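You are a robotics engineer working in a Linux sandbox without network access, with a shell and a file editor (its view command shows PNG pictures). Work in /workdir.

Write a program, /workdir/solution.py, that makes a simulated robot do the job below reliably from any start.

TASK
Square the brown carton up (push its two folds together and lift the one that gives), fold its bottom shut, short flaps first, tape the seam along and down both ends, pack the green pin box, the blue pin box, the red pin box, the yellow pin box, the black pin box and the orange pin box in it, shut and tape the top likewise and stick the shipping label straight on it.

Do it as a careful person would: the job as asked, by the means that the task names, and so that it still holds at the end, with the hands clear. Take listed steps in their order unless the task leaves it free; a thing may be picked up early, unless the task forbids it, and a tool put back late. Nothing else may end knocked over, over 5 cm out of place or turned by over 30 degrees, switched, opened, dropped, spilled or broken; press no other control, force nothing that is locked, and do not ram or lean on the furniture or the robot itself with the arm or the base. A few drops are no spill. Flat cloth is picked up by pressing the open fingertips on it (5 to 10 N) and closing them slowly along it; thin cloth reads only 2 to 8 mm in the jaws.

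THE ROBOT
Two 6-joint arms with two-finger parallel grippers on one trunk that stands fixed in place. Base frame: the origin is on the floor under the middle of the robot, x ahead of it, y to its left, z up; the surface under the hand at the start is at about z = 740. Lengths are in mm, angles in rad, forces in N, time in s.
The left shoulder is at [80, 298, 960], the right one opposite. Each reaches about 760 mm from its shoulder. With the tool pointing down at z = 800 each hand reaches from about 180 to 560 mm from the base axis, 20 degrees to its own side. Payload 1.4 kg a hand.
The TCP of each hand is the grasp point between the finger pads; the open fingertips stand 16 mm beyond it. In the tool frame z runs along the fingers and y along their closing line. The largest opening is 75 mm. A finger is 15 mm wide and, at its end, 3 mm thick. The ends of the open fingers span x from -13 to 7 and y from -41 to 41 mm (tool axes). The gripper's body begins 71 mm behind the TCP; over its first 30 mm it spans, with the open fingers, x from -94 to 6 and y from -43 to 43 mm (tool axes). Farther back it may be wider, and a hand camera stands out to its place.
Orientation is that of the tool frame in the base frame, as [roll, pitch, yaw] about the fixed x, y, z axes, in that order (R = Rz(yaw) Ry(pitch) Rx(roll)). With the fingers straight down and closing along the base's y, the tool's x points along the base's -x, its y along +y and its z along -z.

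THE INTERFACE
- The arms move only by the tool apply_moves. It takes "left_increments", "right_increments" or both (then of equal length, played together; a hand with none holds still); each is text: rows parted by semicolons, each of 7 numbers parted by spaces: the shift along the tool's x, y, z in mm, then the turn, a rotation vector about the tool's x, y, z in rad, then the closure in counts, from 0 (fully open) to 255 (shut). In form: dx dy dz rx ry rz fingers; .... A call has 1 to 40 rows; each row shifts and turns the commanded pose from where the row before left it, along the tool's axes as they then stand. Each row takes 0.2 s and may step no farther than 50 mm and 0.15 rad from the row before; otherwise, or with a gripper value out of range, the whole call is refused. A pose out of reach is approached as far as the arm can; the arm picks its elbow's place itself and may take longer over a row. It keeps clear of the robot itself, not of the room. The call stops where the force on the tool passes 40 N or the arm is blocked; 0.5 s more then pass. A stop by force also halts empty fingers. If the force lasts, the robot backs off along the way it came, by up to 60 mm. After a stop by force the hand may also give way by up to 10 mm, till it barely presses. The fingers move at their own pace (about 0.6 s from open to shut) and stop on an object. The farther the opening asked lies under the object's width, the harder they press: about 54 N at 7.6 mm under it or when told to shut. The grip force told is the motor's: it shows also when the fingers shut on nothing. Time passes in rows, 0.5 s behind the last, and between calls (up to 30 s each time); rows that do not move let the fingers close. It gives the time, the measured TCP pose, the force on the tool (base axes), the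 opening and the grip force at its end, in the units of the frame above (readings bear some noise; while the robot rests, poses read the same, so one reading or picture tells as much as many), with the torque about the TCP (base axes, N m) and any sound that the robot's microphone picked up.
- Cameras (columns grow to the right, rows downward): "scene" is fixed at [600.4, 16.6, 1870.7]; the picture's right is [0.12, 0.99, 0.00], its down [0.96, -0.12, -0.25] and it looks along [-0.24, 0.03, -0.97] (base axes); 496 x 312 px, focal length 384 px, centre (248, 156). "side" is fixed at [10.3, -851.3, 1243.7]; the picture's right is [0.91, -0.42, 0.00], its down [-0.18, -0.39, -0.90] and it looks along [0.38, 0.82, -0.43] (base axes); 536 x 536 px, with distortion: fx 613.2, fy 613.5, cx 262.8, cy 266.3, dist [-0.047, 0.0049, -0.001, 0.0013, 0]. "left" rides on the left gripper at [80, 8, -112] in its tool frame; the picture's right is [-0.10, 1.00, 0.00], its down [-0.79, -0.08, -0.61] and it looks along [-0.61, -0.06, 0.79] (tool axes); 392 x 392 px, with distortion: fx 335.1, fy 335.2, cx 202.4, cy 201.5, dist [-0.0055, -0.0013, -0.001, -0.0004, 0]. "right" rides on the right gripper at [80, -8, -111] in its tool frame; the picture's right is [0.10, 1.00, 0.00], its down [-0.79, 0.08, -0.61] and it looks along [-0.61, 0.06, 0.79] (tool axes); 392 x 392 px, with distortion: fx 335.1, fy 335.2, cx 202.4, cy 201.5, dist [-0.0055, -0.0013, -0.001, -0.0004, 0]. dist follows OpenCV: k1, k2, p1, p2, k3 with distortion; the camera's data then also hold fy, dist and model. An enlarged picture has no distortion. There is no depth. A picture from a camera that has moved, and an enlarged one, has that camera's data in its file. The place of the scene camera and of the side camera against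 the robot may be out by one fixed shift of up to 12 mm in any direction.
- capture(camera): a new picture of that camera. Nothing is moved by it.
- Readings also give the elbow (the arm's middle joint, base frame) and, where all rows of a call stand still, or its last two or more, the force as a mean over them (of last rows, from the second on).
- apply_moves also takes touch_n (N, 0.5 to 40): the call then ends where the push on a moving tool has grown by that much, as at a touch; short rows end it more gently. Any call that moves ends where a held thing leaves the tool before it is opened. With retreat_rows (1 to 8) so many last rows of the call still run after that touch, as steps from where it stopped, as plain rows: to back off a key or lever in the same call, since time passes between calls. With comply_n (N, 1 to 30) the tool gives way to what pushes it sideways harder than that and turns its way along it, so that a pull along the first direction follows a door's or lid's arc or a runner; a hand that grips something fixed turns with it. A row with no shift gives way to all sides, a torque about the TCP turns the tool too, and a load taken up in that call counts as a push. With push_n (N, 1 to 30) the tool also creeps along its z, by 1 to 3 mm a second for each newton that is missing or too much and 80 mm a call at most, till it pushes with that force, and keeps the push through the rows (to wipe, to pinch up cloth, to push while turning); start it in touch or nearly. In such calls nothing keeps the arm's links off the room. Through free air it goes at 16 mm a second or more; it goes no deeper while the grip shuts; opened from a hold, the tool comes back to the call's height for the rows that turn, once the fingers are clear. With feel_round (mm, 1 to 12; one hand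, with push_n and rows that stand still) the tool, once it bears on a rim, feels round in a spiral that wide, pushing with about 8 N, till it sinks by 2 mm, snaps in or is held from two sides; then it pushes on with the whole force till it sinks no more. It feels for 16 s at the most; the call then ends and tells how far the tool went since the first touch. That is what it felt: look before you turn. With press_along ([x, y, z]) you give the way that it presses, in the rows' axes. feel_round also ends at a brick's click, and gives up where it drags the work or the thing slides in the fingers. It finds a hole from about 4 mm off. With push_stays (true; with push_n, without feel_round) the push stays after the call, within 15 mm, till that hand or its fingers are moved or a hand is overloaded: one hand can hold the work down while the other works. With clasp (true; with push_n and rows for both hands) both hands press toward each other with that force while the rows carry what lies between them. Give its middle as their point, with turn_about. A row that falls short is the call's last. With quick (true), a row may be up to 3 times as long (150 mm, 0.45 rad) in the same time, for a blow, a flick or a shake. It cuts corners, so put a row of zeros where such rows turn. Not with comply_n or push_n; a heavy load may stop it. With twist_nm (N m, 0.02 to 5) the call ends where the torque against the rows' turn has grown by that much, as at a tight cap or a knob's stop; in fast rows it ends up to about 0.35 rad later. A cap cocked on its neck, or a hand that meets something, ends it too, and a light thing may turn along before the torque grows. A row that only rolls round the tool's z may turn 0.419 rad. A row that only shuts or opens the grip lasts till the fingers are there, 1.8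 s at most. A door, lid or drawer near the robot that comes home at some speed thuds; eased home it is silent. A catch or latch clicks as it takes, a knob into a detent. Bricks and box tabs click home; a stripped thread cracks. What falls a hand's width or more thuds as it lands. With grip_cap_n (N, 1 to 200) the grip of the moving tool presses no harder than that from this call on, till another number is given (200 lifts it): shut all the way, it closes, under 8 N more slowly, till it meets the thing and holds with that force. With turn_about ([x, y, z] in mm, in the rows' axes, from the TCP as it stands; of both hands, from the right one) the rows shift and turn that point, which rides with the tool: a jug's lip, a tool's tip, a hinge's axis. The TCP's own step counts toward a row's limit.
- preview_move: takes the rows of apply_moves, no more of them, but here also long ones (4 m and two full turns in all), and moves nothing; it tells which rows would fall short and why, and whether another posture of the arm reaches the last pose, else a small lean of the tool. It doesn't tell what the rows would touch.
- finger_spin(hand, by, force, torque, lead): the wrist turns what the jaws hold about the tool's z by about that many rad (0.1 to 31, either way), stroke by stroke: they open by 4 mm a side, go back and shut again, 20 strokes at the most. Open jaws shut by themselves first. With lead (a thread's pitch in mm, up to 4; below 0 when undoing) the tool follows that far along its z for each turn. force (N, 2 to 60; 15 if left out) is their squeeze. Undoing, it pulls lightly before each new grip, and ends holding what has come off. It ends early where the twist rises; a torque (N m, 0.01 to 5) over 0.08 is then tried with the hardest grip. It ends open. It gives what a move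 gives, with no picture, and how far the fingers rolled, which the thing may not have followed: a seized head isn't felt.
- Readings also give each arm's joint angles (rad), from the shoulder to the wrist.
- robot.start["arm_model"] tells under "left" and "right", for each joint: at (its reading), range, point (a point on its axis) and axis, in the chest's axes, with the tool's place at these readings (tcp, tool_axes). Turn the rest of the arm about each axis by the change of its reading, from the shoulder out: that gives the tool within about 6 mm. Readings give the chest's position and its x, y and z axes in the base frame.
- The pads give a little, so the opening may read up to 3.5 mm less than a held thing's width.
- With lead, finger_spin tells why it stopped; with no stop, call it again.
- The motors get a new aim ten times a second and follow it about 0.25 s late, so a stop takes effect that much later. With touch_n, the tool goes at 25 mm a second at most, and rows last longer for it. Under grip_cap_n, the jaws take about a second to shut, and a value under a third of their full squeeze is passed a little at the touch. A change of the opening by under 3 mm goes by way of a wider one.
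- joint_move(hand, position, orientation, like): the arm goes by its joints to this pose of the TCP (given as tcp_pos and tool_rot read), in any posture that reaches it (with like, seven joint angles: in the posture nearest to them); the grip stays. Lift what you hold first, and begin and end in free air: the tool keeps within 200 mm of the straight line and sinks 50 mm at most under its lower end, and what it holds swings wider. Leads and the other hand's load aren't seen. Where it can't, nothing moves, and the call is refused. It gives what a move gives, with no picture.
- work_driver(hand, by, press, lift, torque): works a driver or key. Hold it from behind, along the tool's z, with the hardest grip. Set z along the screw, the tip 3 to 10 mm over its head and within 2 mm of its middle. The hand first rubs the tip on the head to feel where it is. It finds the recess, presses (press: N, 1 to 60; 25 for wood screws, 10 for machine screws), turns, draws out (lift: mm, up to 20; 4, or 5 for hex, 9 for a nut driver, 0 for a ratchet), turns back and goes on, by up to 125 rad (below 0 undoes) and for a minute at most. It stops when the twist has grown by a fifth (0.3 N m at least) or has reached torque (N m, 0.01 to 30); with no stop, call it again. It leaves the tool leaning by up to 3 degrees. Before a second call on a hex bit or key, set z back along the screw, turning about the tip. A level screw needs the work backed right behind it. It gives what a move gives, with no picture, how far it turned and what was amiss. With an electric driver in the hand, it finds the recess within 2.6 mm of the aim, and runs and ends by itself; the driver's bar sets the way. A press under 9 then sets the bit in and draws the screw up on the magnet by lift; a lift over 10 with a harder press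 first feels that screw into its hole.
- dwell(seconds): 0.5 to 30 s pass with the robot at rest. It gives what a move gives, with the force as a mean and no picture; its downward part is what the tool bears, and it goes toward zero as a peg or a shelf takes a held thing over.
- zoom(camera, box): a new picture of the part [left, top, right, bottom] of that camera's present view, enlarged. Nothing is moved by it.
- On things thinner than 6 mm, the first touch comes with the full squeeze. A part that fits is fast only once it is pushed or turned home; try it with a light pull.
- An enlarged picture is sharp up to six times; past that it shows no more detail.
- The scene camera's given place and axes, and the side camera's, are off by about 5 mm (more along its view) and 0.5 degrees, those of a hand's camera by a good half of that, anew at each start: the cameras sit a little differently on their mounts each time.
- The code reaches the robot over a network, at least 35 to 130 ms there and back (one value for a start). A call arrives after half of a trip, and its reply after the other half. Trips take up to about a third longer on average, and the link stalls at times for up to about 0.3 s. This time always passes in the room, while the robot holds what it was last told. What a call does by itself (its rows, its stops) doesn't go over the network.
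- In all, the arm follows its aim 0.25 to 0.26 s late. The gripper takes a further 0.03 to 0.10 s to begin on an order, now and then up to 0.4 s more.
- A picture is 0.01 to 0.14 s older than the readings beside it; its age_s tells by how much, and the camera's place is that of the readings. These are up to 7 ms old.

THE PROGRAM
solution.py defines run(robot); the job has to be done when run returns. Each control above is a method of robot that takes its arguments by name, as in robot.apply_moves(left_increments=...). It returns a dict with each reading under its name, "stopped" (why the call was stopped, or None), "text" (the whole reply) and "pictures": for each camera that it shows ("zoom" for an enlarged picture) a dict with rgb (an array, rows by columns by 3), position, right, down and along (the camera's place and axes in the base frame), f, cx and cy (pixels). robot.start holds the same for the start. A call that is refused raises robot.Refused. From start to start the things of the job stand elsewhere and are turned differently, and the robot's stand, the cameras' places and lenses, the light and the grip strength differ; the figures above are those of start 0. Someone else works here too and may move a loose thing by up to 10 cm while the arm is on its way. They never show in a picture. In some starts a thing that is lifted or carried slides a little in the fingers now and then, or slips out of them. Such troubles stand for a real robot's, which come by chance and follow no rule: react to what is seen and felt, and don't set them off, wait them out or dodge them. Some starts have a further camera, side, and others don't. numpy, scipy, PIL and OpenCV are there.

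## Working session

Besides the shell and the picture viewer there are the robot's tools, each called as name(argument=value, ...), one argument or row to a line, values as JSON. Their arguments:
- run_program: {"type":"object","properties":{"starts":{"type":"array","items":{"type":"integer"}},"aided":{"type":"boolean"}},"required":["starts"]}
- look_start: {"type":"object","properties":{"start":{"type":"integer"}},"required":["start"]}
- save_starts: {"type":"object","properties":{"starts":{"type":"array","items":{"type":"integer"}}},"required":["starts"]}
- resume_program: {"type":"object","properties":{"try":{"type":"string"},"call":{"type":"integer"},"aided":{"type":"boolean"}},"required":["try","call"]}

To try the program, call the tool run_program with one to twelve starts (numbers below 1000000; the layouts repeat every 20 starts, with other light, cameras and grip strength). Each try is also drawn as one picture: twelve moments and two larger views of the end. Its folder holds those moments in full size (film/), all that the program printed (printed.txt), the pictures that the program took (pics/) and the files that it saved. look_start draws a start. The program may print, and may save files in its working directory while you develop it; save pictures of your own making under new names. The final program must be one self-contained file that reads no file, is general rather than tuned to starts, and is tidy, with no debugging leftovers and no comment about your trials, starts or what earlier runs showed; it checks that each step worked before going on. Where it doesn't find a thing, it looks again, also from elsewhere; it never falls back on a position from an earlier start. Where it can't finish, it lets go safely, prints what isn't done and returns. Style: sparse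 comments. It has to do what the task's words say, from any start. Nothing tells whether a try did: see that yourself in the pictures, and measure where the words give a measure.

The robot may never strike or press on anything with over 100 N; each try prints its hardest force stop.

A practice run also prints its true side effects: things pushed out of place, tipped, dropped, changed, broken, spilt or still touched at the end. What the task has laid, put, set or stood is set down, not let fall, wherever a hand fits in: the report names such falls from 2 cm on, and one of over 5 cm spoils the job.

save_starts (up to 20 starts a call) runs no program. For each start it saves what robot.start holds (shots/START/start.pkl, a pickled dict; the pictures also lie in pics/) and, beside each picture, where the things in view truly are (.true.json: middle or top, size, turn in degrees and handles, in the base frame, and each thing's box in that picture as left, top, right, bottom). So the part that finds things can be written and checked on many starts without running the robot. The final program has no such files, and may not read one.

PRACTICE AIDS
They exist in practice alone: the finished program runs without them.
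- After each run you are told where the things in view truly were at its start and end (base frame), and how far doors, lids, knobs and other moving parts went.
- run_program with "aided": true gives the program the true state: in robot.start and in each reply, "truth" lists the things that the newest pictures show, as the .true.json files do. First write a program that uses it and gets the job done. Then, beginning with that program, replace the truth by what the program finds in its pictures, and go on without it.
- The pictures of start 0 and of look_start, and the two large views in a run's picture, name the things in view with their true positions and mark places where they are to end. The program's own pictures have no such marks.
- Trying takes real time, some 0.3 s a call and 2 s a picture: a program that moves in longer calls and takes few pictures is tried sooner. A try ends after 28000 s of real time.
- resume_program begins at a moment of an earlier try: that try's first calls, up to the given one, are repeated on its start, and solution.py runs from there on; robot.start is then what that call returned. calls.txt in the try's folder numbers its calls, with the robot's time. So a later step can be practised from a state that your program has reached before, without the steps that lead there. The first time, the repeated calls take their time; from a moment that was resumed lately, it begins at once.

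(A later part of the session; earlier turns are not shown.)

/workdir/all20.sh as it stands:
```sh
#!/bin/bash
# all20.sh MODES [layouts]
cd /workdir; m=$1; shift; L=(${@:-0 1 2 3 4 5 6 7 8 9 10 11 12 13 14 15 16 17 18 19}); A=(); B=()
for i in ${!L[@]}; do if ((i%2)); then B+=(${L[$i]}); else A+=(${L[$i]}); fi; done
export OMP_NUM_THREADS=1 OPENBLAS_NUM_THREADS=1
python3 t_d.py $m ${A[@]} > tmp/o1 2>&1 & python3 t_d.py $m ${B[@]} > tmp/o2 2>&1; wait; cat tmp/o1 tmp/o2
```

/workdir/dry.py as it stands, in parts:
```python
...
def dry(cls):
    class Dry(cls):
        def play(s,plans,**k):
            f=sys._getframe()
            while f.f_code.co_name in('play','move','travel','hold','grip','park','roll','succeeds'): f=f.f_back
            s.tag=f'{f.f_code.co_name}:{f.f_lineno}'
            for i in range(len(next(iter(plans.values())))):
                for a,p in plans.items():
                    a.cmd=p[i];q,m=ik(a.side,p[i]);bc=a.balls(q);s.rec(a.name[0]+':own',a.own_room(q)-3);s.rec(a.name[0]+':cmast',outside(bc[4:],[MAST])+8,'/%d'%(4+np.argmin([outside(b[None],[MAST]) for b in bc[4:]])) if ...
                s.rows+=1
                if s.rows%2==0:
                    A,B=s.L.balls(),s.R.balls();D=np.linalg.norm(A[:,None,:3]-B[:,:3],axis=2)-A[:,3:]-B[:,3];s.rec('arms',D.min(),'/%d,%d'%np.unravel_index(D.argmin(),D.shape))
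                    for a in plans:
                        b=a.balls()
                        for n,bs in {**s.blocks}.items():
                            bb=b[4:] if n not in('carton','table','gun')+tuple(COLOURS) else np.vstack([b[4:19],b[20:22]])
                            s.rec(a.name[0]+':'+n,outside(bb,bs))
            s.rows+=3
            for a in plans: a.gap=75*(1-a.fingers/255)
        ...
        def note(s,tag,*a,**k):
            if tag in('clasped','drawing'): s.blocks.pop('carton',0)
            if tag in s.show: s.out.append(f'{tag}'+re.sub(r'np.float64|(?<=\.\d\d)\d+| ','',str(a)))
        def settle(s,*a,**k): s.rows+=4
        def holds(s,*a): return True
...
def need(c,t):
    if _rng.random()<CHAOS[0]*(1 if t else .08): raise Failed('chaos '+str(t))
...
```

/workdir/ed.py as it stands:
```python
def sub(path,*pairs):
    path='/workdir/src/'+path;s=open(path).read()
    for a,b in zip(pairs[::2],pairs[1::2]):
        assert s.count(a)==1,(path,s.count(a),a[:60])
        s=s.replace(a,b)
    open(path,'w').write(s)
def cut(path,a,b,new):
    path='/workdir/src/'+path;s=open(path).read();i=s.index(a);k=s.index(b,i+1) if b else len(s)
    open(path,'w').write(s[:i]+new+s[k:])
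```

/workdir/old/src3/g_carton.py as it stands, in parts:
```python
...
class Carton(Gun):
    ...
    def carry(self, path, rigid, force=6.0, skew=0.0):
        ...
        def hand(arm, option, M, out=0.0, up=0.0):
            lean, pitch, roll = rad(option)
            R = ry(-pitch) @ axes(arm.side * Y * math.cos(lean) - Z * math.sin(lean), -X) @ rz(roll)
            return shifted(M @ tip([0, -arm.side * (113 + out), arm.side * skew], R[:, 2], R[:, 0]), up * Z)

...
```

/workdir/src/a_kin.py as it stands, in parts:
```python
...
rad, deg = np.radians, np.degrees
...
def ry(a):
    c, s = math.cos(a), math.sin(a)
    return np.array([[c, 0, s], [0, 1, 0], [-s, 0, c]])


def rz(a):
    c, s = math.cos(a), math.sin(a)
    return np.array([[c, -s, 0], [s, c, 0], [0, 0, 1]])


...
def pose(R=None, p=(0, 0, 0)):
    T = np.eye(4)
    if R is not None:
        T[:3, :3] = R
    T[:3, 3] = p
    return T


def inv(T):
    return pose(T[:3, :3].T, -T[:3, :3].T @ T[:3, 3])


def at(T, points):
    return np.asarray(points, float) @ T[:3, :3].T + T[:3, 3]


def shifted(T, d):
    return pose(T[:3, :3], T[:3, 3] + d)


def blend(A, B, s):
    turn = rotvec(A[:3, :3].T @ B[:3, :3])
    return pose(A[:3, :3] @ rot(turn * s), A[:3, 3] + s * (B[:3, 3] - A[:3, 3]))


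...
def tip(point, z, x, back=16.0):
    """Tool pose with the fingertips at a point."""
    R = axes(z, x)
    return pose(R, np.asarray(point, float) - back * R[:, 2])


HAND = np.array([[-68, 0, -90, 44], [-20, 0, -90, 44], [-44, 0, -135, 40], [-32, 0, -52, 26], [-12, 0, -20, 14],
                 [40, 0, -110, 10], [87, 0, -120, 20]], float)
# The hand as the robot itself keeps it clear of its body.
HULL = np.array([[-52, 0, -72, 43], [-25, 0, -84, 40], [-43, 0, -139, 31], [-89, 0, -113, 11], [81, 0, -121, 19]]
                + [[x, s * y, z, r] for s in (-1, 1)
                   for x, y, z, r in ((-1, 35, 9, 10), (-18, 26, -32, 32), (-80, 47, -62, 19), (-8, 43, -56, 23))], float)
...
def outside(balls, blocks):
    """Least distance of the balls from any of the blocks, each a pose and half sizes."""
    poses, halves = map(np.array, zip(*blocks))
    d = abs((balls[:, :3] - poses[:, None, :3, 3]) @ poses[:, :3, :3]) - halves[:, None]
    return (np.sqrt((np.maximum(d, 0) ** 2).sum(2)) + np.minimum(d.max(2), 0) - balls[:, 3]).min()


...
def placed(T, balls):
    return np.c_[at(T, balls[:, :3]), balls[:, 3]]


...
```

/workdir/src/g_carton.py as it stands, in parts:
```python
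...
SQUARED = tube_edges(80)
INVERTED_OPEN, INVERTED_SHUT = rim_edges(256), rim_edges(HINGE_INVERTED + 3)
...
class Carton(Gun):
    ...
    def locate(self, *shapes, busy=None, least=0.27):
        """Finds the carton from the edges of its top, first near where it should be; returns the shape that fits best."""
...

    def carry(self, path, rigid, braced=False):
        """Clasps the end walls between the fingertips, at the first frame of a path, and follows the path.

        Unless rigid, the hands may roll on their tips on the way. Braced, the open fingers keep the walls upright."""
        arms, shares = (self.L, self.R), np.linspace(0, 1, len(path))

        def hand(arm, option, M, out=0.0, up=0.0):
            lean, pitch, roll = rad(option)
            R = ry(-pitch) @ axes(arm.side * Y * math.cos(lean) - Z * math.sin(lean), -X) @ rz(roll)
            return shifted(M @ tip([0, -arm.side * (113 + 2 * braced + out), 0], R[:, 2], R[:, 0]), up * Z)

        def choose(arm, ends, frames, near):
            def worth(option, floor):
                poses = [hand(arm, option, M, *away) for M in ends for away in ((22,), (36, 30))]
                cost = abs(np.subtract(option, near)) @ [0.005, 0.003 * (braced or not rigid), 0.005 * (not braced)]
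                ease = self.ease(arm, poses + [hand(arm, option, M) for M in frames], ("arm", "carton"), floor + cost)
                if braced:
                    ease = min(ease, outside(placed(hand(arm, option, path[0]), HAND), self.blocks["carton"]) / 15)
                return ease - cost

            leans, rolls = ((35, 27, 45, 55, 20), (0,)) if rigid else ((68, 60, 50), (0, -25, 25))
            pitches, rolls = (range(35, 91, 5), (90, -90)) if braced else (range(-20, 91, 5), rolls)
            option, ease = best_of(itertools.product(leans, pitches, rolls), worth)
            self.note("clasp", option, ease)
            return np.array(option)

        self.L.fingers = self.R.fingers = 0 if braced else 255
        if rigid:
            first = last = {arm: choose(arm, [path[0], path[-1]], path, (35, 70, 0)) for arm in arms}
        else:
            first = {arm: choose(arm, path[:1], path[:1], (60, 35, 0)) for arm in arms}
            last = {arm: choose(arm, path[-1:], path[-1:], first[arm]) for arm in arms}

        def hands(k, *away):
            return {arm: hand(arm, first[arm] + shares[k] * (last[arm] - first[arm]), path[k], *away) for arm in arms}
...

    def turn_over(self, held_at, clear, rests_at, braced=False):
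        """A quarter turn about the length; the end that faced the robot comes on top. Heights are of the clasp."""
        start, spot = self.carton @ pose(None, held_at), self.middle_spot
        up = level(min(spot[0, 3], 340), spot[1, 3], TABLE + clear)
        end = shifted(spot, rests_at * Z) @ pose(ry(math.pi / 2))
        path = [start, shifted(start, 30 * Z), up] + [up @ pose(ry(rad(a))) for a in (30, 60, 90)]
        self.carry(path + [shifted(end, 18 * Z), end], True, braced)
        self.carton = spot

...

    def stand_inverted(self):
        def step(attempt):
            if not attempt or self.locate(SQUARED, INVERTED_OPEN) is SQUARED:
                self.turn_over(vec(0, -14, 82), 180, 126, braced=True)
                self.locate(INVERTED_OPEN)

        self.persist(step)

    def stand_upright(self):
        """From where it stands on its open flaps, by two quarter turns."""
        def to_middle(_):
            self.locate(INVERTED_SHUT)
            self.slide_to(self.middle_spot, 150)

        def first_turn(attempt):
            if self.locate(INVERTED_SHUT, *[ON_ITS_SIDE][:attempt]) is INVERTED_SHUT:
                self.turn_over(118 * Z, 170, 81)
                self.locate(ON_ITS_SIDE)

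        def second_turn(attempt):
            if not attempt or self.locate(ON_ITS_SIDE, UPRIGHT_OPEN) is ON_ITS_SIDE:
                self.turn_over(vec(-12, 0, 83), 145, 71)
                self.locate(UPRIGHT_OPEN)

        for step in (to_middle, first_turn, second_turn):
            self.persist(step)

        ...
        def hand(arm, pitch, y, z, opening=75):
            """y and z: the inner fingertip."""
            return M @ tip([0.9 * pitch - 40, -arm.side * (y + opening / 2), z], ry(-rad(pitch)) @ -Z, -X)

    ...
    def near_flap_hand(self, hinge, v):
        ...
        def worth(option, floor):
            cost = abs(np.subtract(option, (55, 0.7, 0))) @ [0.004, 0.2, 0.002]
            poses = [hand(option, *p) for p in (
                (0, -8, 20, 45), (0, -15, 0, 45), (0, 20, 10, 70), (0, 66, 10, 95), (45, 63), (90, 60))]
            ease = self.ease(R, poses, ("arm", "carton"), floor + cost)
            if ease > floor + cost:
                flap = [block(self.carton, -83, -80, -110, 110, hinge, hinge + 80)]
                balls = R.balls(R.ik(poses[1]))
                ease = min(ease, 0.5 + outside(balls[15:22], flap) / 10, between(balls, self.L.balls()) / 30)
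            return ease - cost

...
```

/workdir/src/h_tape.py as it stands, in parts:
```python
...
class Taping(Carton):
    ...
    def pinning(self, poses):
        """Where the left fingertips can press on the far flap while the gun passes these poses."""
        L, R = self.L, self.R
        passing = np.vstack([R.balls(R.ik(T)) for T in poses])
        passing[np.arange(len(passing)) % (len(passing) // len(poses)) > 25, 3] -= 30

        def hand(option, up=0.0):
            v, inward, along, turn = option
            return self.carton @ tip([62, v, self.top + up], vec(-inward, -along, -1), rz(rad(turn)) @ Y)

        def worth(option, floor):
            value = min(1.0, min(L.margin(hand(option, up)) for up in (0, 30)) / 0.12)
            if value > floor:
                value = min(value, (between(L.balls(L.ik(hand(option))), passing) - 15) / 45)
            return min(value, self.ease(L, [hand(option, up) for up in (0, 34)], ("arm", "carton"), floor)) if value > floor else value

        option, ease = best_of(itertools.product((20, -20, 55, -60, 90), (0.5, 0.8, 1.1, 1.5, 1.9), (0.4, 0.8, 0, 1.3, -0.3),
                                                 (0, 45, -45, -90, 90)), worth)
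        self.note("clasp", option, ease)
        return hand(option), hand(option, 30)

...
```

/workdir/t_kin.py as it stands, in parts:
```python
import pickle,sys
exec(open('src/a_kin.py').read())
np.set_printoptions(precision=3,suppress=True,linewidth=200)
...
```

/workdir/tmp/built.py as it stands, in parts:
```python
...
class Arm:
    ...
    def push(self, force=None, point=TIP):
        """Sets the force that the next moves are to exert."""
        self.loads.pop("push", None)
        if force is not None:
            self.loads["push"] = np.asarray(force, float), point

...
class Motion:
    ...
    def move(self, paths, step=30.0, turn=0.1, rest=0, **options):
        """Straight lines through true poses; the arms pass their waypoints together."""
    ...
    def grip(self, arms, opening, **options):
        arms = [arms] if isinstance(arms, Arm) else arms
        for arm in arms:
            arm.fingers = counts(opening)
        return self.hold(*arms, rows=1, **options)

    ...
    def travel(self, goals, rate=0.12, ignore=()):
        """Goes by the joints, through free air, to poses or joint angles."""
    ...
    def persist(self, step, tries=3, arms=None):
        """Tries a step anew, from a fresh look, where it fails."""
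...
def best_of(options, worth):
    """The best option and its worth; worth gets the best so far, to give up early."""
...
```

```bash
cd /workdir; for d in runs/053_start* runs/050_start* runs/048_start*; do echo == $d; awk '/CHECKPOINT square/{f=1;print prev} /CHECKPOINT fold_bottom_shorts/{f=0} f&&/carried|locate|creased|failed/{print} {prev=$0}' $d/log.txt | head -6 | sed -e 's/gun\[[^]]*\] yaw[-0-9]* tilt[0-9]*//' -e 's/from <[^>]*>//' | cut -c1-170; done 2>/dev/null | head -150
```

```text
== runs/053_start0
167s #95 locate 0 (0.35) <437,42,740|5.7>  C[437, 54, 742] yaw-85 tilt0
190s #109 carried [-11.8 102.2 -11.2] [-7.4 -108.0 4.1] C[309, -9, 849] yaw-72 tilt60 backW=131 leftW=49 rightW=49
198s #113 locate 0 (0.10) <394,-13,740|10.5>  C[279, -12, 802] yaw-77 tilt25 rightW=58
198s #114 locate 0 (0.23) <413,-85,740|15.5>  C[279, -12, 802] yaw-77 tilt25 rightW=58
206s #116 locate 0 (0.10) <315,-125,740|4.3>  C[280, -12, 802] yaw-77 tilt25 backW=122 leftW=58 rightW=58
211s #118 locate 0 (0.07) <242,-3,740|-0.4>  C[280, -12, 802] yaw-77 tilt24 backW=122 leftW=58
== runs/053_start1
151s #90 locate 0 (0.35) <375,115,740|-1.2>  C[378, 100, 742] yaw-91 tilt0 leftW=83
177s #104 carried [24.6 114.6 -50.0] [-11.3 -107.9 3.1] C[359, -56, 757] yaw-82 tilt8
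185s #108 locate 0 (0.27) <342,-17,740|5.6>  C[355, -43, 742] yaw-84 tilt0 rightW=83
185s #109 locate 0 (0.28) <412,-10,740|5.4>  C[355, -43, 742] yaw-84 tilt0 rightW=83
200s #118 creased 9.40 8.50 
208s #123 locate 1 (0.20,0.22) <413,-2,740|5.3>  C[356, -40, 742] yaw-85 tilt0 rightW=72
== runs/053_start10
226s #140 locate 0 (0.31) <329,-52,740|-2.8>  C[330, -49, 742] yaw-93 tilt0 rightW=81
247s #154 carried [-13.1 105.0 -11.7] [-10.0 -108.1 0.4] C[311, -3, 774] yaw-98 tilt17 backW=125 leftW=55 rightW=55
256s #158 locate 0 (0.34) <360,-78,740|-6.9>  rightW=74
269s #166 creased 7.70 7.10 
276s #170 locate 1 (0.20,0.31) <359,-93,740|-4.2>  
276s #172 failed the short flaps do not stay down C[310, 38, 742] yaw-94 tilt0 box[321, 187, 755]t0 box[227, 318, 755]t0 box[407, 240, 755]t0 box[320, 297, 755]t0 box[411
== runs/053_start12
174s #94 locate 0 (0.35) <366,127,740|-3.6>  C[365, 117, 742] yaw-93 tilt0 leftW=84
197s #106 carried [-2.0 115.2 -1.9] [-4.8 -116.9 8.1] C[251, -35, 869] yaw-88 tilt90
206s #110 locate 0 (0.49) <332,-40,740|1.4>  C[249, -35, 869] yaw-88 tilt90
222s #120 creased 8.10 8.10 
229s #124 locate 0 (0.42,0.36) <330,-40,740|2.4>  C[248, -38, 869] yaw-87 tilt90 rbf=96
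== runs/053_start15
275s #164 locate 0 (0.31) <320,-79,740|6.7>  C[319, -74, 742] yaw-83 tilt0 backW=99  rightW=81
296s #177 carried [-6.8 115.4 -2.4] [-7.8 -115.3 4.4] C[245, -34, 871] yaw-87 tilt90
304s #181 locate 0 (0.40) <325,-40,740|2.2>  C[244, -33, 869] yaw-88 tilt90 
319s #190 creased 9.30 8.30 
325s #194 locate 0 (0.40,0.30) <324,-38,740|1.2>  C[244, -36, 869] yaw-88 tilt90  rbf=96
== runs/053_start16
== runs/053_start17
175s #101 locate 0 (0.35) <455,38,740|-1.5>  
198s #113 carried [-23.2 110.1 -1.9] [-25.9 -116.6 6.5] C[343, -35, 904] yaw-89 tilt106
206s #117 locate 0 (0.40) <392,-42,740|1.7>  C[306, -36, 869] yaw-86 tilt90 
221s #126 creased 10.90 7.70 
229s #132 locate 0 (0.35,0.26) <394,-46,740|2.7>  C[307, -40, 869] yaw-86 tilt90 
== runs/053_start18
184s #106 locate 0 (0.27) <332,21,740|7.1>  C[337, 13, 742] yaw-83 tilt0
207s #120 carried [-5.0 116.5 -9.5] [-0.7 -116.0 1.9] C[290, -37, 870] yaw-87 tilt90
216s #124 locate 0 (0.38) <370,-39,740|2.3>  C[290, -38, 869] yaw-87 tilt90
232s #132 creased 8.50 7.50 
240s #138 locate 0 (0.38,0.25) <368,-38,740|3.0>  C[289, -39, 869] yaw-86 tilt90 rbf=98
== runs/053_start2
174s #103 locate 0 (0.35) <339,67,740|1.1>  C[341, 59, 742] yaw-89 tilt0  leftW=82
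197s #117 carried [-0.8 118.4 -33.5] [-6.0 -113.0 -1.7] C[323, -38, 755] yaw-84 tilt6 backW=97 leftW=83 rightW=83
206s #121 locate 0 (0.30) <296,-24,740|4.5>  C[322, -26, 742] yaw-85 tilt0  rightW=82
219s #129 creased 8.10 7.40 
226s #133 locate 1 (0.24,0.30) <294,-49,740|0.1>  C[323, -4, 742] yaw-88 tilt0  rightW=59
226s #135 failed the short flaps do not stay down C[323, -4, 742] yaw-88 tilt0  rightW=59 box[251, 233, 755]t0 box[357, 432, 755]t0 box[336, 225, 755]t0 box[234, 397, 755
== runs/053_start4
181s #101 locate 0 (0.31) <308,2,740|4.4>  C[311, -11, 742] yaw-86 tilt0  rightW=82
203s #113 carried [-7.2 112.6 -2.0] [-5.0 -115.2 3.5] C[241, -48, 869] yaw-89 tilt90
212s #117 locate 0 (0.42) <323,-40,740|0.1>  C[241, -48, 869] yaw-89 tilt90 
226s #125 creased 8.80 8.80 
233s #129 locate 0 (0.41,0.27) <320,-39,740|0.0>  C[239, -45, 869] yaw-89 tilt90  rbf=95
== runs/053_start7
178s #106 locate 0 (0.33) <383,-14,740|-5.5>  C[385, -26, 742] yaw-95 tilt0
202s #118 carried [-9.9 113.6 -3.4] [-6.5 -115.0 2.1] C[251, -44, 869] yaw-89 tilt90
210s #122 locate 0 (0.53) <331,-39,740|0.7>  C[250, -43, 869] yaw-89 tilt90
224s #130 creased 8.60 9.30 
231s #134 locate 0 (0.50,0.40) <331,-38,740|0.7>  C[249, -41, 869] yaw-89 tilt90
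== runs/053_start9
184s #98 locate 0 (0.32) <322,107,740|-0.6>  C[325, 91, 742] yaw-91 tilt0  leftW=84
210s #112 carried [-7.9 105.6 2.1] [-18.2 -103.4 11.7] C[305, -99, 772] yaw-80 tilt15 backW=50 leftW=130 rightW=130
220s #116 locate 0 (0.19) <314,-81,740|8.4>  C[306, -88, 742] yaw-82 tilt0 backW=96  rightW=84
220s #117 locate 0 (0.24) <246,-95,740|8.9>  C[306, -88, 742] yaw-82 tilt0 backW=96  rightW=84
223s #119 locate 0 (0.10) <386,-63,740|7.6>  C[306, -88, 742] yaw-82 tilt0 backW=96 leftW=84 rightW=84
227s #121 locate 0 (0.16) <319,-77,740|11.3>  C[306, -88, 742] yaw-82 tilt0 backW=96 leftW=84 rightW=84
== runs/050_start0
167s #93 locate 0 (0.35) <435,33,740|4.8>  C[434, 55, 742] yaw-85 tilt0
188s #105 carried [-7.8 109.7 -8.2] [-7.8 -112.3 7.0] C[282, -46, 869] yaw-90 tilt90
195s #109 locate 0 (0.54) <359,-42,740|0.6>  C[281, -46, 869] yaw-90 tilt90
209s #117 creased 8.30 8.30 
215s #121 locate 0 (0.49) <356,-41,740|0.3>  C[278, -40, 869] yaw-90 tilt90 rbf=96
235s #132 locate 0 (0.49) <374,-100,740|42.3>  C[315, -153, 869] yaw-46 tilt90 rbf=96
== runs/050_start1
== runs/050_start10
248s #148 locate 0 (0.33) <333,-59,740|-3.8>  rightW=76
268s #160 carried [-9.9 112.2 -4.1] [-11.3 -113.3 3.7] C[245, -38, 869] yaw-90 tilt90
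274s #164 locate 0 (0.53) <321,-39,740|0.1>  C[244, -37, 869] yaw-90 tilt90
289s #172 creased 8.80 8.70 
297s #178 locate 0 (0.44) <319,-42,740|0.1>  C[242, -36, 869] yaw-90 tilt90 rbf=97
319s #189 locate 0 (0.43) <348,-148,740|35.1>  C[279, -189, 869] yaw-54 tilt90 rbf=97
== runs/050_start12
== runs/050_start15
171s #105 locate 0 (0.31) <324,-96,740|7.0>  C[323, -91, 742] yaw-83 tilt0 backW=99  rightW=81
194s #118 carried [-2.6 113.6 -5.9] [-9.5 -110.3 5.9] C[244, -32, 870] yaw-86 tilt90 backW=95 leftW=85 rightW=85
202s #122 locate 0 (0.34) <327,-38,740|1.0>  C[244, -31, 869] yaw-86 tilt90  rightW=85
216s #130 creased 8.90 11.70 
224s #136 locate 0 (0.23) <323,-46,740|2.7>  C[244, -36, 869] yaw-86 tilt90  rbf=106
224s #137 locate 0 (0.23) <322,-46,740|1.3>  C[244, -36, 869] yaw-86 tilt90  rbf=106
== runs/050_start17
176s #96 locate 0 (0.32) <460,36,740|-0.1>  
188s #104 failed the hands did not meet the carton's ends C[457, 51, 742] yaw-89 tilt0 backW=110 leftW=70 rightW=70 box[384, 397, 755]t0 box[500, 363, 755]t0 box[514, 260
203s #111 locate 0 (0.33,0.23) <459,37,740|0.9>  
214s #118 failed the hands did not meet the carton's ends C[455, 62, 742] yaw-87 tilt0 backW=111 leftW=69 rightW=69 box[384, 397, 755]t0 box[500, 363, 755]t0 box[514, 260
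229s #125 locate 0 (0.35,0.26) <457,41,740|2.9>  
240s #132 failed the hands did not meet the carton's ends C[454, 55, 742] yaw-86 tilt0 backW=110 leftW=70 rightW=70 box[384, 397, 755]t0 box[500, 363, 755]t0 box[514, 260
== runs/050_start2
186s #105 locate 0 (0.35) <336,69,740|0.2>  C[337, 55, 742] yaw-90 tilt0  leftW=84
207s #118 carried [-14.5 100.8 -4.9] [-17.4 -98.3 7.0] C[270, -46, 869] yaw-113 tilt90 backW=61 leftW=119 rightW=119
215s #122 locate 0 (0.36) <348,-42,740|-10.5>  C[271, -28, 869] yaw-106 tilt90  rightW=96
229s #130 creased 8.40 12.20 
237s #136 locate 0 (0.40) <351,-45,740|-13.1>  C[269, -31, 869] yaw-105 tilt90  rbf=95
260s #147 locate 0 (0.00) <347,-210,740|45.0>  C[345, -7, 942] yaw-92 tilt128 
== runs/050_start4
196s #104 locate 0 (0.31) <311,-0,740|5.2>  C[315, -15, 742] yaw-85 tilt0  rightW=82
219s #116 carried [-8.7 110.7 -4.7] [-11.5 -111.1 3.8] C[239, -48, 869] yaw-90 tilt90
227s #120 locate 0 (0.41) <320,-40,740|-0.5>  C[238, -48, 869] yaw-90 tilt90 
238s #129 failed end C[239, -46, 869] yaw-90 tilt90 lbf=78 rbf=80 box[208, 188, 755]t0 box[288, 354, 755]t0 box[337, 276, 755]t0 box[529, 258, 755]t0 box[435, 200, 755]t0
== runs/050_start7
== runs/050_start9
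411s #228 locate 0 (0.31) <336,93,740|-6.1>  C[337, 79, 742] yaw-96 tilt0  leftW=83
437s #242 carried [-4.9 111.8 -3.9] [-3.4 -111.2 6.0] C[240, -46, 869] yaw-90 tilt90
445s #246 locate 0 (0.43) <321,-40,740|0.3>  C[238, -46, 869] yaw-90 tilt90 
461s #255 creased 8.30 8.10 
469s #261 locate 0 (0.44) <320,-39,740|-0.2>  C[238, -41, 869] yaw-90 tilt90  rbf=96
493s #274 locate 0 (0.38) <327,-166,740|31.3>  C[259, -212, 869] yaw-58 tilt90 lbf=97 rbf=96
== runs/048_start0
== runs/048_start1
== runs/048_start12
== runs/048_start4
== runs/048_start5
210s #115 locate 0 (0.36) <357,96,740|-0.4>  C[361, 82, 742] yaw-90 tilt0 leftW=82
233s #127 carried [-5.7 106.1 -3.2] [-6.1 -113.4 2.7] C[248, -55, 870] yaw-93 tilt90 backW=84 leftW=96 rightW=96
240s #131 locate 0 (0.43) <328,-44,740|-2.6>  C[248, -52, 869] yaw-93 tilt90 rightW=95
254s #140 creased 8.60 8.80 
261s #144 locate 0 (0.51) <329,-44,740|-2.4>  C[248, -47, 869] yaw-92 tilt90 rbf=94
282s #155 locate 0 (0.45) <375,-99,740|43.3>  C[319, -162, 869] yaw-46 tilt90
== runs/048_start6
231s #137 locate 0 (0.27) <345,-66,740|-0.1>  C[345, -72, 742] yaw-90 tilt0  rightW=82
251s #149 carried [-7.3 111.1 -6.4] [-8.2 -111.6 5.4] C[245, -42, 869] yaw-88 tilt90
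258s #153 locate 0 (0.41) <329,-41,740|1.6>  C[245, -42, 869] yaw-88 tilt90 
272s #161 creased 8.70 8.90 
278s #165 locate 0 (0.43) <327,-39,740|2.0>  C[244, -41, 869] yaw-88 tilt90  rbf=94
302s #178 locate 0 (0.41) <348,-148,740|33.8>  C[279, -195, 869] yaw-54 tilt90 lbf=94 rbf=94
== runs/048_start9
```

```bash
cd /workdir; cat src/d_find.py; sed -n 1,75p src/c_vision.py
```

```text
def oblong(x0, x1, y0, y1, z=0.0):
    return [(x0, x1, y0, y0, z), (x0, x1, y1, y1, z), (x0, x0, y0, y1, z), (x1, x1, y0, y1, z)]


def ring(x, y, r, z):
    h = 0.25 * r
    return [e for s in (-r, r) for e in ((x - h, x + h, y + s, y + s, z), (x + s, x + s, y - h, y + h, z))]


WOOD = vec(0.64, 0.53, 0.40)
COLOURS = {"green": (0.33, 0.52, 0.36), "blue": (0.28, 0.42, 0.65), "red": (0.68, 0.32, 0.3),
           "yellow": (0.84, 0.68, 0.26), "black": (0.25, 0.24, 0.25), "orange": (0.84, 0.46, 0.27)}
# Patterns: (x0, x1, y0, y1, brightness), or a disc where y1 is None. Edges: (x0, x1, y0, y1, z), along x or y.
BOX_PATTERN = [(-39, 39, -18, 18, 0.0), (-33, 33, -12.5, 12.5, 1.0)]
BOX_EDGES = oblong(-33, 33, -12.7, 12.7)
LABEL_PATTERN = [(-56, 56, -25, 79, 0.0), (-38, 38, -57, 57, 1.0), (-26, 26, -44, -24, 0.6)]
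LABEL_EDGES = oblong(-38, 38, -57, 57)
GUN_PATTERN = [(-315, -45, 0, 115, 0.0), (-295, -165, 22, 45, 1.0), (-106.5, 58.5, 54, None, 0.3),
               (-106.5, 58.5, 37, None, 1.0)]
GUN_EDGES = [(-290, -170, b, b, 11) for b in (22.8, 43.8)] + ring(-106.5, 58.5, 37, 25) * 3 + ring(0, 0, 12, 25) * 3
FLAT_EDGES = ([(u, u, -270, -52, 12) for u in (-128, -48, 48, 128)] + [(u, u, -48, 110, 10) for u in (-124, -44, 44, 124)]
              + [(-48, 48, 111, 111, 8), (-48, 48, -272, -272, 10)]
              + [(a, b, v, v, z) for a, b in ((-124, -50), (50, 124))
                 for v, z in ((-51, 12), (-49, 12), (-51, 12), (-49, 12), (108, 8), (-269, 10))])
LEAFLET_LEAN = rad(19)


def white_of(view):
    """The colour of white in a picture, from the wood of the table."""
    rgb, seen = view.plan(level(400, 0, TABLE), (200, 650), 8)
    pixels = rgb[seen > 0]
    warmth = np.log((pixels[:, 0] + 5) / (pixels[:, 2] + 5))
    return np.median(pixels[abs(warmth - np.percentile(warmth, 70)) < 0.1], 0) / WOOD.astype(np.float32)


def paleness(rgb):
    return rgb.min(2)


def redness(rgb):
    return np.clip((rgb[..., 0] - rgb[..., 1]) / (rgb[..., 0] + rgb[..., 1] + 0.2), 0.08, 0.4) * 2


def search(view, frame, half, feature, pattern, turns, step=2.0, count=1):
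    """Places in a frame's plane where the picture is most like a pattern: (likeness, pose), best first."""
    rgb, seen = view.plan(frame, half, step)
    if seen.mean() < 0.05:
        return []
    picture = feature(rgb / white_of(view))
    picture[seen == 0] = np.median(picture[seen > 0])
    x0, x1, y0, y1, _ = pattern[0]
    middle = vec(x0 + x1, y0 + y1, 0) / 2
    n = int(math.hypot(x1 - x0, y1 - y0) / 2 / step) + 1
    grid = np.mgrid[-n:n + 0.6:0.5, -n:n + 0.6:0.5].transpose(1, 2, 0) * step - step / 4
    best, way = np.zeros((2, *picture.shape), np.float32)
    for turn in turns:
        x, y = np.moveaxis(grid @ rz(turn)[:2, :2] + middle[:2], 2, 0)
        drawn = np.zeros((*x.shape, 2), np.float32)
        for a, b, c, d, value in pattern:
            drawn[np.hypot(x - a, y - b) < c if d is None else (x > a) & (x < b) & (y > c) & (y < d)] = value, 1
        shape, mask = cv2.split(cv2.resize(drawn, (2 * n + 1,) * 2, interpolation=cv2.INTER_AREA))
        shape, mask = shape - mask * shape.sum() / mask.sum(), mask / mask.sum()
        shape /= np.sqrt((shape ** 2).sum() * (mask > 0).sum())
        spread = cv2.filter2D(picture ** 2, -1, mask) - cv2.filter2D(picture, -1, mask) ** 2
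        likeness = cv2.filter2D(picture, -1, shape) / np.sqrt(np.maximum(spread, 0) + 0.003)
        way[likeness > best] = turn
        best = np.maximum(best, likeness)
    found = []
    for _ in range(count):
        i, k = np.unravel_index(best.argmax(), best.shape)
        place = (vec(i, k) - np.array(best.shape) // 2) * step
        found.append((float(best[i, k]), frame @ level(*place, 0, float(way[i, k])) @ pose(None, -middle)))
        cv2.circle(best, (int(k), int(i)), int(36 / step), 0, -1)
    return found


def edge_sums(view, frame, half, step):
    """Running sums of edge strength along x and along y."""
    rgb, seen = view.plan(frame, half, step)
    rgb = np.log(np.maximum(rgb, 0) + 15)
    seen = cv2.erode(seen, np.ones((5, 5), np.uint8))
    sums = []
    for axis in (0, 1):
        smooth = cv2.blur(rgb, (1, 9) if axis == 0 else (9, 1))
        slope = cv2.Sobel(smooth, -1, 1 - axis, axis, scale=0.125)
        strength = np.sqrt(cv2.transform(slope * slope, np.ones((1, 3)) / 3))
        sums.append(np.cumsum(np.where(seen > 0, strength / (strength + 0.04) - 0.2, 0), axis, np.float32))
    return sums


def fit_edges(views, edges, frame, reach, turns, step):
    """Shifts and turns a frame in its plane until the edges lie on those in the pictures: (score, pose).

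    Of edges that carry the same name, the best one counts."""
    names, edges = [e[5] if len(e) > 5 else k for k, e in enumerate(edges)], np.array([e[:5] for e in edges], float)
    r = int(reach / step)
    middle = vec(edges[:, :2].min() + edges[:, :2].max(), edges[:, 2:4].min() + edges[:, 2:4].max(), 0) / 2
    cells = np.round((edges[:, :4] - middle[[0, 0, 1, 1]]) / step).astype(int)
    n = np.array([abs(cells[:, :2]).max(), abs(cells[:, 2:]).max()]) + r + 1
    cells += np.repeat(n - r, 2)
    scores = np.zeros((len(turns), 2 * r + 1, 2 * r + 1))
    for (score, turn), view in itertools.product(zip(scores, turns), views):
        sums = {z: edge_sums(view, frame @ level(*middle[:2], z, turn), n * step, step) for z in set(edges[:, 4])}
        best = {}
        for name, z, (i0, i1, k0, k1) in zip(names, edges[:, 4], cells):
            total = sums[z][int(i0 == i1)]
            along = total[i1:, k1:][:2 * r + 1, :2 * r + 1] - total[i0:, k0:][:2 * r + 1, :2 * r + 1]
            best[name] = np.maximum(best.get(name, along), along)
        score += sum(best.values())
    scores /= len(views) * sum(dict(zip(names, cells @ [-1, 1, -1, 1])).values())
    peak = np.array(np.unravel_index(scores.argmax(), scores.shape))
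    place = peak.astype(float)
    for axis, e in enumerate(np.eye(3, dtype=int)):
        if 0 < peak[axis] < scores.shape[axis] - 1:
            a, b, c = (scores[peak[0] + s].max() if axis == 0 else scores[tuple(peak + s * e)] for s in (-1, 0, 1))
            place[axis] += (a - c) / (2 * (a - 2 * b + c) - 1e-9)
    turn = np.interp(place[0], range(len(turns)), turns)
    return scores.max(), frame @ level(*middle[:2], 0, turn) @ pose(None, np.r_[(place[1:] - r) * step, 0] - middle)


def spread_of(limit, step):
    return rad(np.arange(-limit, limit + step / 2, step))


def colour_of(view, box):
    """How far the band on a pin box's lid is from the likeliest colour, and that colour's name."""
    rgb, seen = view.plan(box, (36, 21), 1.0)
    white = np.percentile(rgb[6:-6, 4:25], 85, axis=(0, 1))
    band, ends = rgb[:, 30:].reshape(-1, 3) / white, rgb[[0, 1, -2, -1], 5:25].reshape(-1, 3) / white
    colour, rim = (np.log(np.median(a[a.min(1) <= np.percentile(a.min(1), 60)], 0) + 0.1) for a in (band, ends))
    far = {name: np.linalg.norm((colour - np.log(np.add(c, 0.1))) @ (np.eye(3) - 0.25)) for name, c in COLOURS.items()}
    name = min(far, key=far.get)
    lettering = np.diff(paleness(rgb[8:-8, 32:38] / white), axis=0).std()
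    return far[name] + 0.5 * np.linalg.norm((colour - rim) @ (np.eye(3) - 0.25)) + 1 - seen.mean() - min(0.3, 4 * lettering), name


def find_boxes(view, middle, half):
    """Pin boxes in a picture, by colour: (doubt, pose of the lid's middle)."""
    found = {}
    for likeness, label in search(view, level(*middle[:2], TABLE + 30), half, paleness, BOX_PATTERN,
                                  rad(np.arange(0, 180, 10)), step=2.5, count=9):
        if likeness > 0.5:
            score, label = fit_edges([view], BOX_EDGES, label, 3, spread_of(6, 2), 0.8)
            ways = [label @ level(0, 6.5, 0), label @ level(0, -6.5, 0, math.pi)]
            (doubt, name), box = min(((colour_of(view, box), box) for box in ways), key=lambda a: a[0][0])
            if score > 0.4 and doubt < min(0.25, found.get(name, [1])[0]):
                found[name] = doubt, box
    return found


def find_gun(view, middle, half):
    for likeness, gun in search(view, level(*middle[:2], TABLE + 50), half, redness, GUN_PATTERN,
                                spread_of(178, 4), step=4):
        if likeness > 0.73:
            return fit_edges([view], GUN_EDGES, shifted(gun, -21 * Z), 10, spread_of(4, 1), 1.0)[1]
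    return None


def gun_stays(view, gun):
    """False if the red that shows round the gun's place lies elsewhere than on its handle and core."""
    rgb, seen = view.plan(gun @ pose(None, [-180, 45, 20]), (190, 130), 2.0)
    a, b = np.mgrid[-370:11:2, -85:176:2]
    red = (redness(rgb / white_of(view)) > 0.53) & (seen > 0)
    own = (np.hypot(a + 106.5, b - 58.5) < 43) | (abs(b - 33) < 20) & (abs(a + 225) < 80)
    return (red & own).sum() > max(150, 0.85 * red.sum())


def find_label(view, middle, half):
    for likeness, label in search(view, level(*middle[:2], TABLE + 75), half, paleness, LABEL_PATTERN,
                                  rad(np.arange(-150, -30, 5)), step=3, count=2):
        score, label = fit_edges([view], LABEL_EDGES, label, 6, spread_of(5, 1), 0.7)
        if likeness > 0.7 and score > 0.4:
            return label
    return None


def find_flat(views, guess, reach):
    """The flat carton: the frame lies under the middle of the long wall that rests on the table."""
    edges = [(*e[:4], 11) for e in FLAT_EDGES]
    flat = fit_edges(views, edges, guess, reach, spread_of(18, 1.2), 2.5)[1]
    return fit_edges(views, FLAT_EDGES, flat, 7, spread_of(1.5, 0.5), 1.0)


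def find_leaflet(points, views):
    """The middle of the leaflet's foot; x points away from the robot."""
    points = points[(points[:, 2] > TABLE + 45) & (points[:, 0] > 420) & (abs(points[:, 1]) < 350)]
    foot = points[:, 0] - (points[:, 2] - TABLE) * math.tan(LEAFLET_LEAN)
    points, foot = (a[abs(foot - np.median(foot)) < 18] for a in (points, foot))
    middle = (points[:, 1].min() + points[:, 1].max()) / 2
    slope, x = np.polyfit(points[:, 1] - middle, foot, 1)
    frame = level(x, middle, TABLE, -math.atan(slope))
    face = frame @ pose(ry(LEAFLET_LEAN - math.pi / 2))
    face = fit_edges(views, [(20, 290, y, y, 0) for y in (-210, 210)], face, 90, [0.0], 3.0)[1]
    return frame @ pose(None, (inv(frame) @ face)[1, 3] * Y)


TOUR = {"left": [[-0.46, 0.59, 1.19, 1.4, 0.49, 0.05], [-0.37, 0.18, 2.52, 0.48, 0.41, 0.6],
                 [0.75, -0.79, 2.22, 0.61, 1.66, 0.89], [1.2, -0.42, 2.06, 1.15, 2.12, 1.67],
                 [0.25, 0.63, 1.06, 1.31, 1.27, 0.38], [0.67, 0.41, 1.62, 1.4, 2.29, -0.65],
                 [1.19, -0.04, 2.48, 0.11, 2.64, -1.78], [0.53, 0.11, 2.42, -0.48, 2.16, -0.69]],
        "right": [[0.95, -0.19, 1.44, 1.2, 2.13, -1.61], [0.16, 0.14, 2.35, -0.5, 0.94, 0.25],
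                  [0.38, 0.36, 0.99, 1.37, 1.44, 0.37], [-0.22, 0.65, 1.25, 1.33, 0.84, -0.18],
                  [0.74, -0.1, 2.52, -0.11, 1.69, 0.72], [1.1, -0.35, 2.2, 1.07, 2.2, 1.79],
                  [0.01, -0.42, 2.37, 0.17, 0.85, 1.86], [-0.03, 0.55, 1.32, 1.25, 0.51, 1.41]]}


class View:
    """A picture without distortion and the place of its camera."""

    def __init__(self, picture, T, arm=None):
        self.rgb, self.T = np.ascontiguousarray(picture["rgb"]), T
        self.f, self.centre = picture["f"], vec(picture["cx"], picture["cy"]) - 0.5
        self.side, self.links = (arm.side, arm.links) if arm else (0, None)
        self.free, self.blurred = np.ones(self.rgb.shape[:2], np.uint8), {}

    def pixels(self, points):
        c = at(inv(self.T), points)
        return self.f * c[..., :2] / np.maximum(c[..., 2:], 1) + self.centre

    def rays(self, pixels):
        d = (np.asarray(pixels, float) - self.centre) / self.f
        return np.concatenate([d, np.ones_like(d[..., :1])], -1) @ self.T[:3, :3].T

    def on_level(self, pixels, z):
        d = self.rays(pixels)
        return self.T[:3, 3] + d * (z - self.T[2, 3]) / np.minimum(d[..., 2:], -1e-3)

    def plan(self, frame, half, step=1.0):
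        """The picture laid on a frame's x-y plane (rows run along x), and where it shows anything."""
        n = np.round(np.divide(half, step)).astype(int)
        B = (inv(self.T) @ frame)[:3]
        B = np.column_stack([B[:, 1] * step, B[:, 0] * step, B[:, 3] - step * (B[:, :2] @ n)])
        H = np.array([[self.f, 0, self.centre[0]], [0, self.f, self.centre[1]], [0, 0, 1]]) @ B
        size, flags = (2 * int(n[1]) + 1, 2 * int(n[0]) + 1), cv2.WARP_INVERSE_MAP
        coarser = min(8, round(step * self.f / max(50, (inv(self.T) @ frame)[2, 3])))
        if coarser not in self.blurred:
            self.blurred[coarser] = cv2.GaussianBlur(self.rgb.astype(np.float32), (0, 0), 0.3 * coarser + 0.1)
        rgb = self.blurred[coarser]
        ahead = B[2, 0] * np.arange(size[0]) + B[2, 1] * np.arange(size[1])[:, None] + B[2, 2] > 30
        return (cv2.warpPerspective(rgb, H, size, flags=flags | cv2.INTER_LINEAR, borderMode=cv2.BORDER_REPLICATE),
                cv2.warpPerspective(self.free, H, size, flags=flags | cv2.INTER_NEAREST) * ahead)

    def hide(self, balls):
        for c, r in zip(at(inv(self.T), balls[:, :3]), balls[:, 3]):
            if c[2] > r + 10:
                u = np.clip(self.f * c[:2] / c[2] + self.centre, -1e4, 1e4)
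                cv2.circle(self.free, (int(u[0]), int(u[1])), int(1.15 * self.f * r / c[2]) + 2, 0, -1)


def features(view):
    sift = cv2.SIFT_create(700, contrastThreshold=0.02, enable_precise_upscale=True)
    keys, marks = sift.detectAndCompute(cv2.cvtColor(view.rgb, cv2.COLOR_RGB2GRAY), view.free)
    if len(keys) < 2:
        return np.zeros((0, 2)), np.zeros((0, 128))
    return (np.array([k.pt for k in keys]) - view.centre) / view.f, np.sqrt(marks / marks.sum(1, keepdims=True))


def crossing(origins, rays, index):
    """For each index, the point nearest to its rays."""
    rays = rays / np.linalg.norm(rays, axis=1, keepdims=True)
    across = np.eye(3) - rays[:, :, None] * rays[:, None, :]
    A, b = summed(index, across), summed(index, across @ origins[..., None])
    return np.linalg.solve(A + 1e-7 * np.eye(3), b)[..., 0]


def summed(index, values):
    return np.add.reduceat(values, np.flatnonzero(np.r_[1, np.diff(index)]))
```

```bash
cd /workdir; mkdir -p bak; cp -r src bak/src_0400; cat > tmp/e.py <<'E'
from ed import *
sub('a_kin.py',"[40, 0, -110, 10], [87, 0, -120, 20]], float)","[40, 0, -110, 10], [87, 0, -120, 20], [-80, -47, -62, 19], [-80, 47, -62, 19]], float)")
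sub('h_tape.py',"> 25, 3]","> 27, 3]")
sub('g_carton.py',"balls[15:22]","balls[15:24]")
sub('g_carton.py',"def carry(self, path, rigid, braced=False):","def carry(self, path, rigid):")
sub('g_carton.py'," Braced, the open fingers keep the walls upright.","")
sub('g_carton.py',"(113 + 2 * braced + out)","(113 + out)")
cut('g_carton.py',"                cost = abs(np.subtract(option, near))","            self.note(\"clasp\", option, ease)\n            return np.array","""                cost = abs(np.subtract(option, near)) @ [0.005, 0.003 * (not rigid), 0.005]
                return self.ease(arm, poses + [hand(arm, option, M) for M in frames], ("arm", "carton"), floor + cost) - cost

            leans, rolls = ((35, 27, 45, 55, 20), (0,)) if rigid else ((68, 60, 50), (0, -25, 25))
            option, ease = best_of(itertools.product(leans, range(-20, 91, 5), rolls), worth)
""")
sub('g_carton.py',"= 0 if braced else 255","= 255")
sub('g_carton.py',"rests_at, braced=False):","rests_at):")
sub('g_carton.py',"True, braced)","True)")
cut('g_carton.py',"    def stand_inverted(self):","    def stand_upright(self):",'''    def tip_up(self):
        """Pinches the near flap of the top wall and tips the open tube onto its far end."""
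        C, spot = self.carton, self.middle_spot

        def tilted(angle, up=12.0):
            a, F = rad(angle), blend(C, shifted(spot, 17 * Y), angle / 90)
            F[0, 3] = np.interp(angle, [0, 12, 45, 90], [C[0, 3], max(C[0, 3], 335), 340, spot[0, 3]])
            return F @ pose(ry(a), (128 * math.sin(a) + 82 * math.cos(a) + up) * Z) @ pose(None, -82 * Z)

        def pinching(option, F, bend):
            arm, v, yaw, _ = option
            way = rz(arm.side * rad(yaw))
            return F @ pose(ry(rad(bend)), [-48, v - 28, 162]) @ tip([-50, 0, 0], way[:, 0], -arm.side * way[:, 1])

        def way_in(option):
            T = pinching(option, C, option[3])
            return [shifted(T @ pose(None, -back * Z), up * Z) for back, up in ((50, 15), (34, -7), (0, -7), (0, 0))]

        def way_up(option):
            return [pinching(option, tilted(*t), 6) for t in (
                (option[3] - 4,), (35,), (50,), (65,), (80,), (90,), (90, -1))]

        def worth(option, floor):
            arm, cost, poses = option[0], option[3] / 60 + abs(option[1]) / 600, way_in(option)
            ease = min(0.8, outside(placed(poses[2], HULL[HULL[:, 2] < -50]), self.blocks["carton"]) / 10)
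            if ease > floor + cost:
                ease = min(ease, self.ease(arm, poses + way_up(option), ("arm", "carton"), floor + cost))
            return ease - cost

        option, ease = best_of(itertools.product(
            (self.R, self.L), (0, 30, -30, 60, -60), (30, 45, 20, 60), (20, 25, 30, 35)), worth)
        arm, poses = option[0], way_in(option)
        self.note("clasp", arm.name, option[1:], ease)
        arm.fingers = 0
        self.travel({arm: poses[0]})
        self.settle(arm)
        self.move({arm: poses[1:]}, step=12)
        self.grip(arm, 0)
        self.note("drawing", arm.gap)
        need(self.holds(arm, 3, 2), "the fingers missed the flap")
        arm.push(Z)
        for k, T in enumerate(way_up(option)):
            self.move({arm: T}, step=14, turn=0.07)
            self.note("way", k, arm.gap, at(inv(T), arm.now[:3, 3]), arm.force)
        arm.push()
        self.move({arm: pinching(option, tilted(90, -1), -5)}, rest=2)
        self.note("carried", arm.gap)
        need(self.holds(arm, 3, 2), "the flap slipped from the fingers")
        self.grip(arm, 40)
        self.move({arm: arm.aim @ pose(None, -55 * Z)})
        self.carton = spot

    def stand_inverted(self):
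        def step(attempt):
            if not attempt or self.locate(SQUARED, INVERTED_OPEN) is SQUARED:
                self.tip_up()
                self.locate(INVERTED_OPEN)

        self.persist(step)

''')
E
cat ed.py; PYTHONPATH=. python3 tmp/e.py; sed -i 's/np.vstack(\[b\[4:19\],b\[20:22\]\])/np.vstack([b[4:19],b[20:24]])/' dry.py; sed -n '/def carry/,/def press/p' src/g_carton.py; time ./all20.sh qv | grep -v "^   fold_bottom\|move_gun\|clear_work" | cut -c1-250
```

```text
def sub(path,*pairs):
    path='/workdir/src/'+path;s=open(path).read()
    for a,b in zip(pairs[::2],pairs[1::2]):
        assert s.count(a)==1,(path,s.count(a),a[:60])
        s=s.replace(a,b)
    open(path,'w').write(s)
def cut(path,a,b,new):
    path='/workdir/src/'+path;s=open(path).read();i=s.index(a);k=s.index(b,i+1) if b else len(s)
    open(path,'w').write(s[:i]+new+s[k:])
    def carry(self, path, rigid):
        """Clasps the end walls between the fingertips, at the first frame of a path, and follows the path.

        Unless rigid, the hands may roll on their tips on the way."""
        arms, shares = (self.L, self.R), np.linspace(0, 1, len(path))

        def hand(arm, option, M, out=0.0, up=0.0):
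            lean, pitch, roll = rad(option)
            R = ry(-pitch) @ axes(arm.side * Y * math.cos(lean) - Z * math.sin(lean), -X) @ rz(roll)
            return shifted(M @ tip([0, -arm.side * (113 + out), 0], R[:, 2], R[:, 0]), up * Z)

        def choose(arm, ends, frames, near):
            def worth(option, floor):
                poses = [hand(arm, option, M, *away) for M in ends for away in ((22,), (36, 30))]
                cost = abs(np.subtract(option, near)) @ [0.005, 0.003 * (not rigid), 0.005]
                return self.ease(arm, poses + [hand(arm, option, M) for M in frames], ("arm", "carton"), floor + cost) - cost

            leans, rolls = ((35, 27, 45, 55, 20), (0,)) if rigid else ((68, 60, 50), (0, -25, 25))
            option, ease = best_of(itertools.product(leans, range(-20, 91, 5), rolls), worth)
            self.note("clasp", option, ease)
            return np.array(option)

        self.L.fingers = self.R.fingers = 255
        if rigid:
            first = last = {arm: choose(arm, [path[0], path[-1]], path, (35, 70, 0)) for arm in arms}
        else:
            first = {arm: choose(arm, path[:1], path[:1], (60, 35, 0)) for arm in arms}
            last = {arm: choose(arm, path[-1:], path[-1:], first[arm]) for arm in arms}

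        def hands(k, *away):
            return {arm: hand(arm, first[arm] + shares[k] * (last[arm] - first[arm]), path[k], *away) for arm in arms}

        def press(k, f):
0 [588.7  40.3] <380,-110,740|39.0>
   square 64s cpu2 l:black=-19@open_flat:159 l:carton=-7@break_in:203
   stand_inverted 29s cpu0 clasp('right',(0,45,25),(0.35))
2 [475. -18.] <341,-157,740|27.1>
   square 66s cpu2 l:carton=-6@break_in:203
   stand_inverted 27s cpu1 clasp('right',(30,45,25),0.33)
4 [471.  -64.9] <337,-160,740|26.0>
   square 66s cpu2 l:red=-5@open_flat:159 l:black=-4@open_flat:175 l:carton=-6@break_in:203
   stand_inverted 27s cpu0 clasp('left',(30,45,30),0.25)
6 [ 487.4 -137.2] <353,-146,740|30.6>
   square 72s cpu2 l:carton=-6@break_in:200 l:green=-10@open_flat:159
   stand_inverted 28s cpu1 clasp('left',(0,45,25),0.38)
8 [595.   32.8] <380,-110,740|39.0>
   square 65s cpu2 l:green=-3@open_flat:159 l:carton=-7@break_in:203
   stand_inverted 29s cpu0 clasp('left',(0,45,25),(0.35))
10 [487.  -98.2] <353,-147,740|30.4>
   square 74s cpu2 l:table=3@open_flat:159 l:carton=-7@break_in:203
   stand_inverted 28s cpu1 clasp('left',(0,45,25),0.38)
12 [540.4  82.7] <380,-110,740|39.0>
   square 66s cpu2 l:carton=-7@break_in:203
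   stand_inverted 27s cpu1 clasp('right',(0,45,20),0.46)
14 [490.  -37.1] <356,-144,740|31.3>
   square 66s cpu2 l:red=-19@open_flat:159 l:carton=-6@break_in:200
   stand_inverted 27s cpu1 clasp('right',(30,45,25),0.33)
16 [580.    4.4] <380,-110,740|39.0>
   square 65s cpu2 ml=-0.04@break_in:205/far l:red=2@open_flat:159 l:black=3@open_flat:159 l:carton=-8@break_in:203
   stand_inverted 28s cpu0 clasp('right',(0,45,20),0.46)
18 [591.2 -87.9] <380,-110,740|39.0>
   square 69s cpu2 l:carton=-6@break_in:200
   stand_inverted 26s cpu1 clasp('left',(0,45,30),0.30)
1 [583.    5.1] <380,-110,740|39.0>
   square 65s cpu2 l:black=-18@break_in:203 l:carton=-7@break_in:203
   stand_inverted 28s cpu1 clasp('right',(0,45,20),0.46)
3 [545.2  28.6] <380,-110,740|39.0>
   square 66s cpu2 l:orange=-18@open_flat:159 l:carton=-6@break_in:200
   stand_inverted 28s cpu0 clasp('right',(30,45,25),0.33)
5 [544.4  31.5] <380,-110,740|39.0>
   square 66s cpu2 l:orange=-18@break_in:203 l:carton=-6@break_in:200
   stand_inverted 28s cpu0 clasp('right',(0,45,20),(0.43))
7 [535.  -88.7] <380,-110,740|39.0>
   square 69s cpu2 l:carton=-7@break_in:203
   stand_inverted 29s cpu1 clasp('left',(0,45,20),0.46)
9 [471.6  79.2] <338,-160,740|26.2>
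   square 66s cpu2 l:blue=-9@open_flat:159 l:carton=-6@break_in:203
   stand_inverted 27s cpu0 clasp('right',(30,45,25),0.33)
11 [580.  -43.5] <380,-110,740|39.0>
   square 66s cpu2 l:red=-19@break_in:200 l:carton=-7@break_in:203
   stand_inverted 28s cpu1 clasp('right',(30,45,25),0.33)
13 [520.   82.2] <380,-110,740|39.0>
   square 65s cpu2 l:carton=-6@break_in:203
   stand_inverted 29s cpu0 clasp('right',(30,45,25),0.33)
15 [ 491.4 -119.7] <357,-142,740|31.8>
   square 72s cpu3 l:carton=-6@break_in:203
   stand_inverted 28s cpu1 clasp('left',(-60,45,35),0.11)
17 [651.6 -32.2] <422,-80,740|47.0>
   square 65s cpu2 l:red=-19@break_in:200 l:carton=-8@break_in:203
   stand_inverted 30s cpu1 mr=0.05@tip_up:365/j3 clasp('right',(0,60,20),(-0.43))
19 [580.   65.9] <380,-110,740|39.0>
   square 65s cpu2 l:green=-5@open_flat:159 l:red=-15@open_flat:159 l:carton=-7@break_in:203
   stand_inverted 30s cpu0 clasp('right',(0,45,20),0.46)
real	1m24.955s
user	2m46.373s
sys	0m0.447s
```

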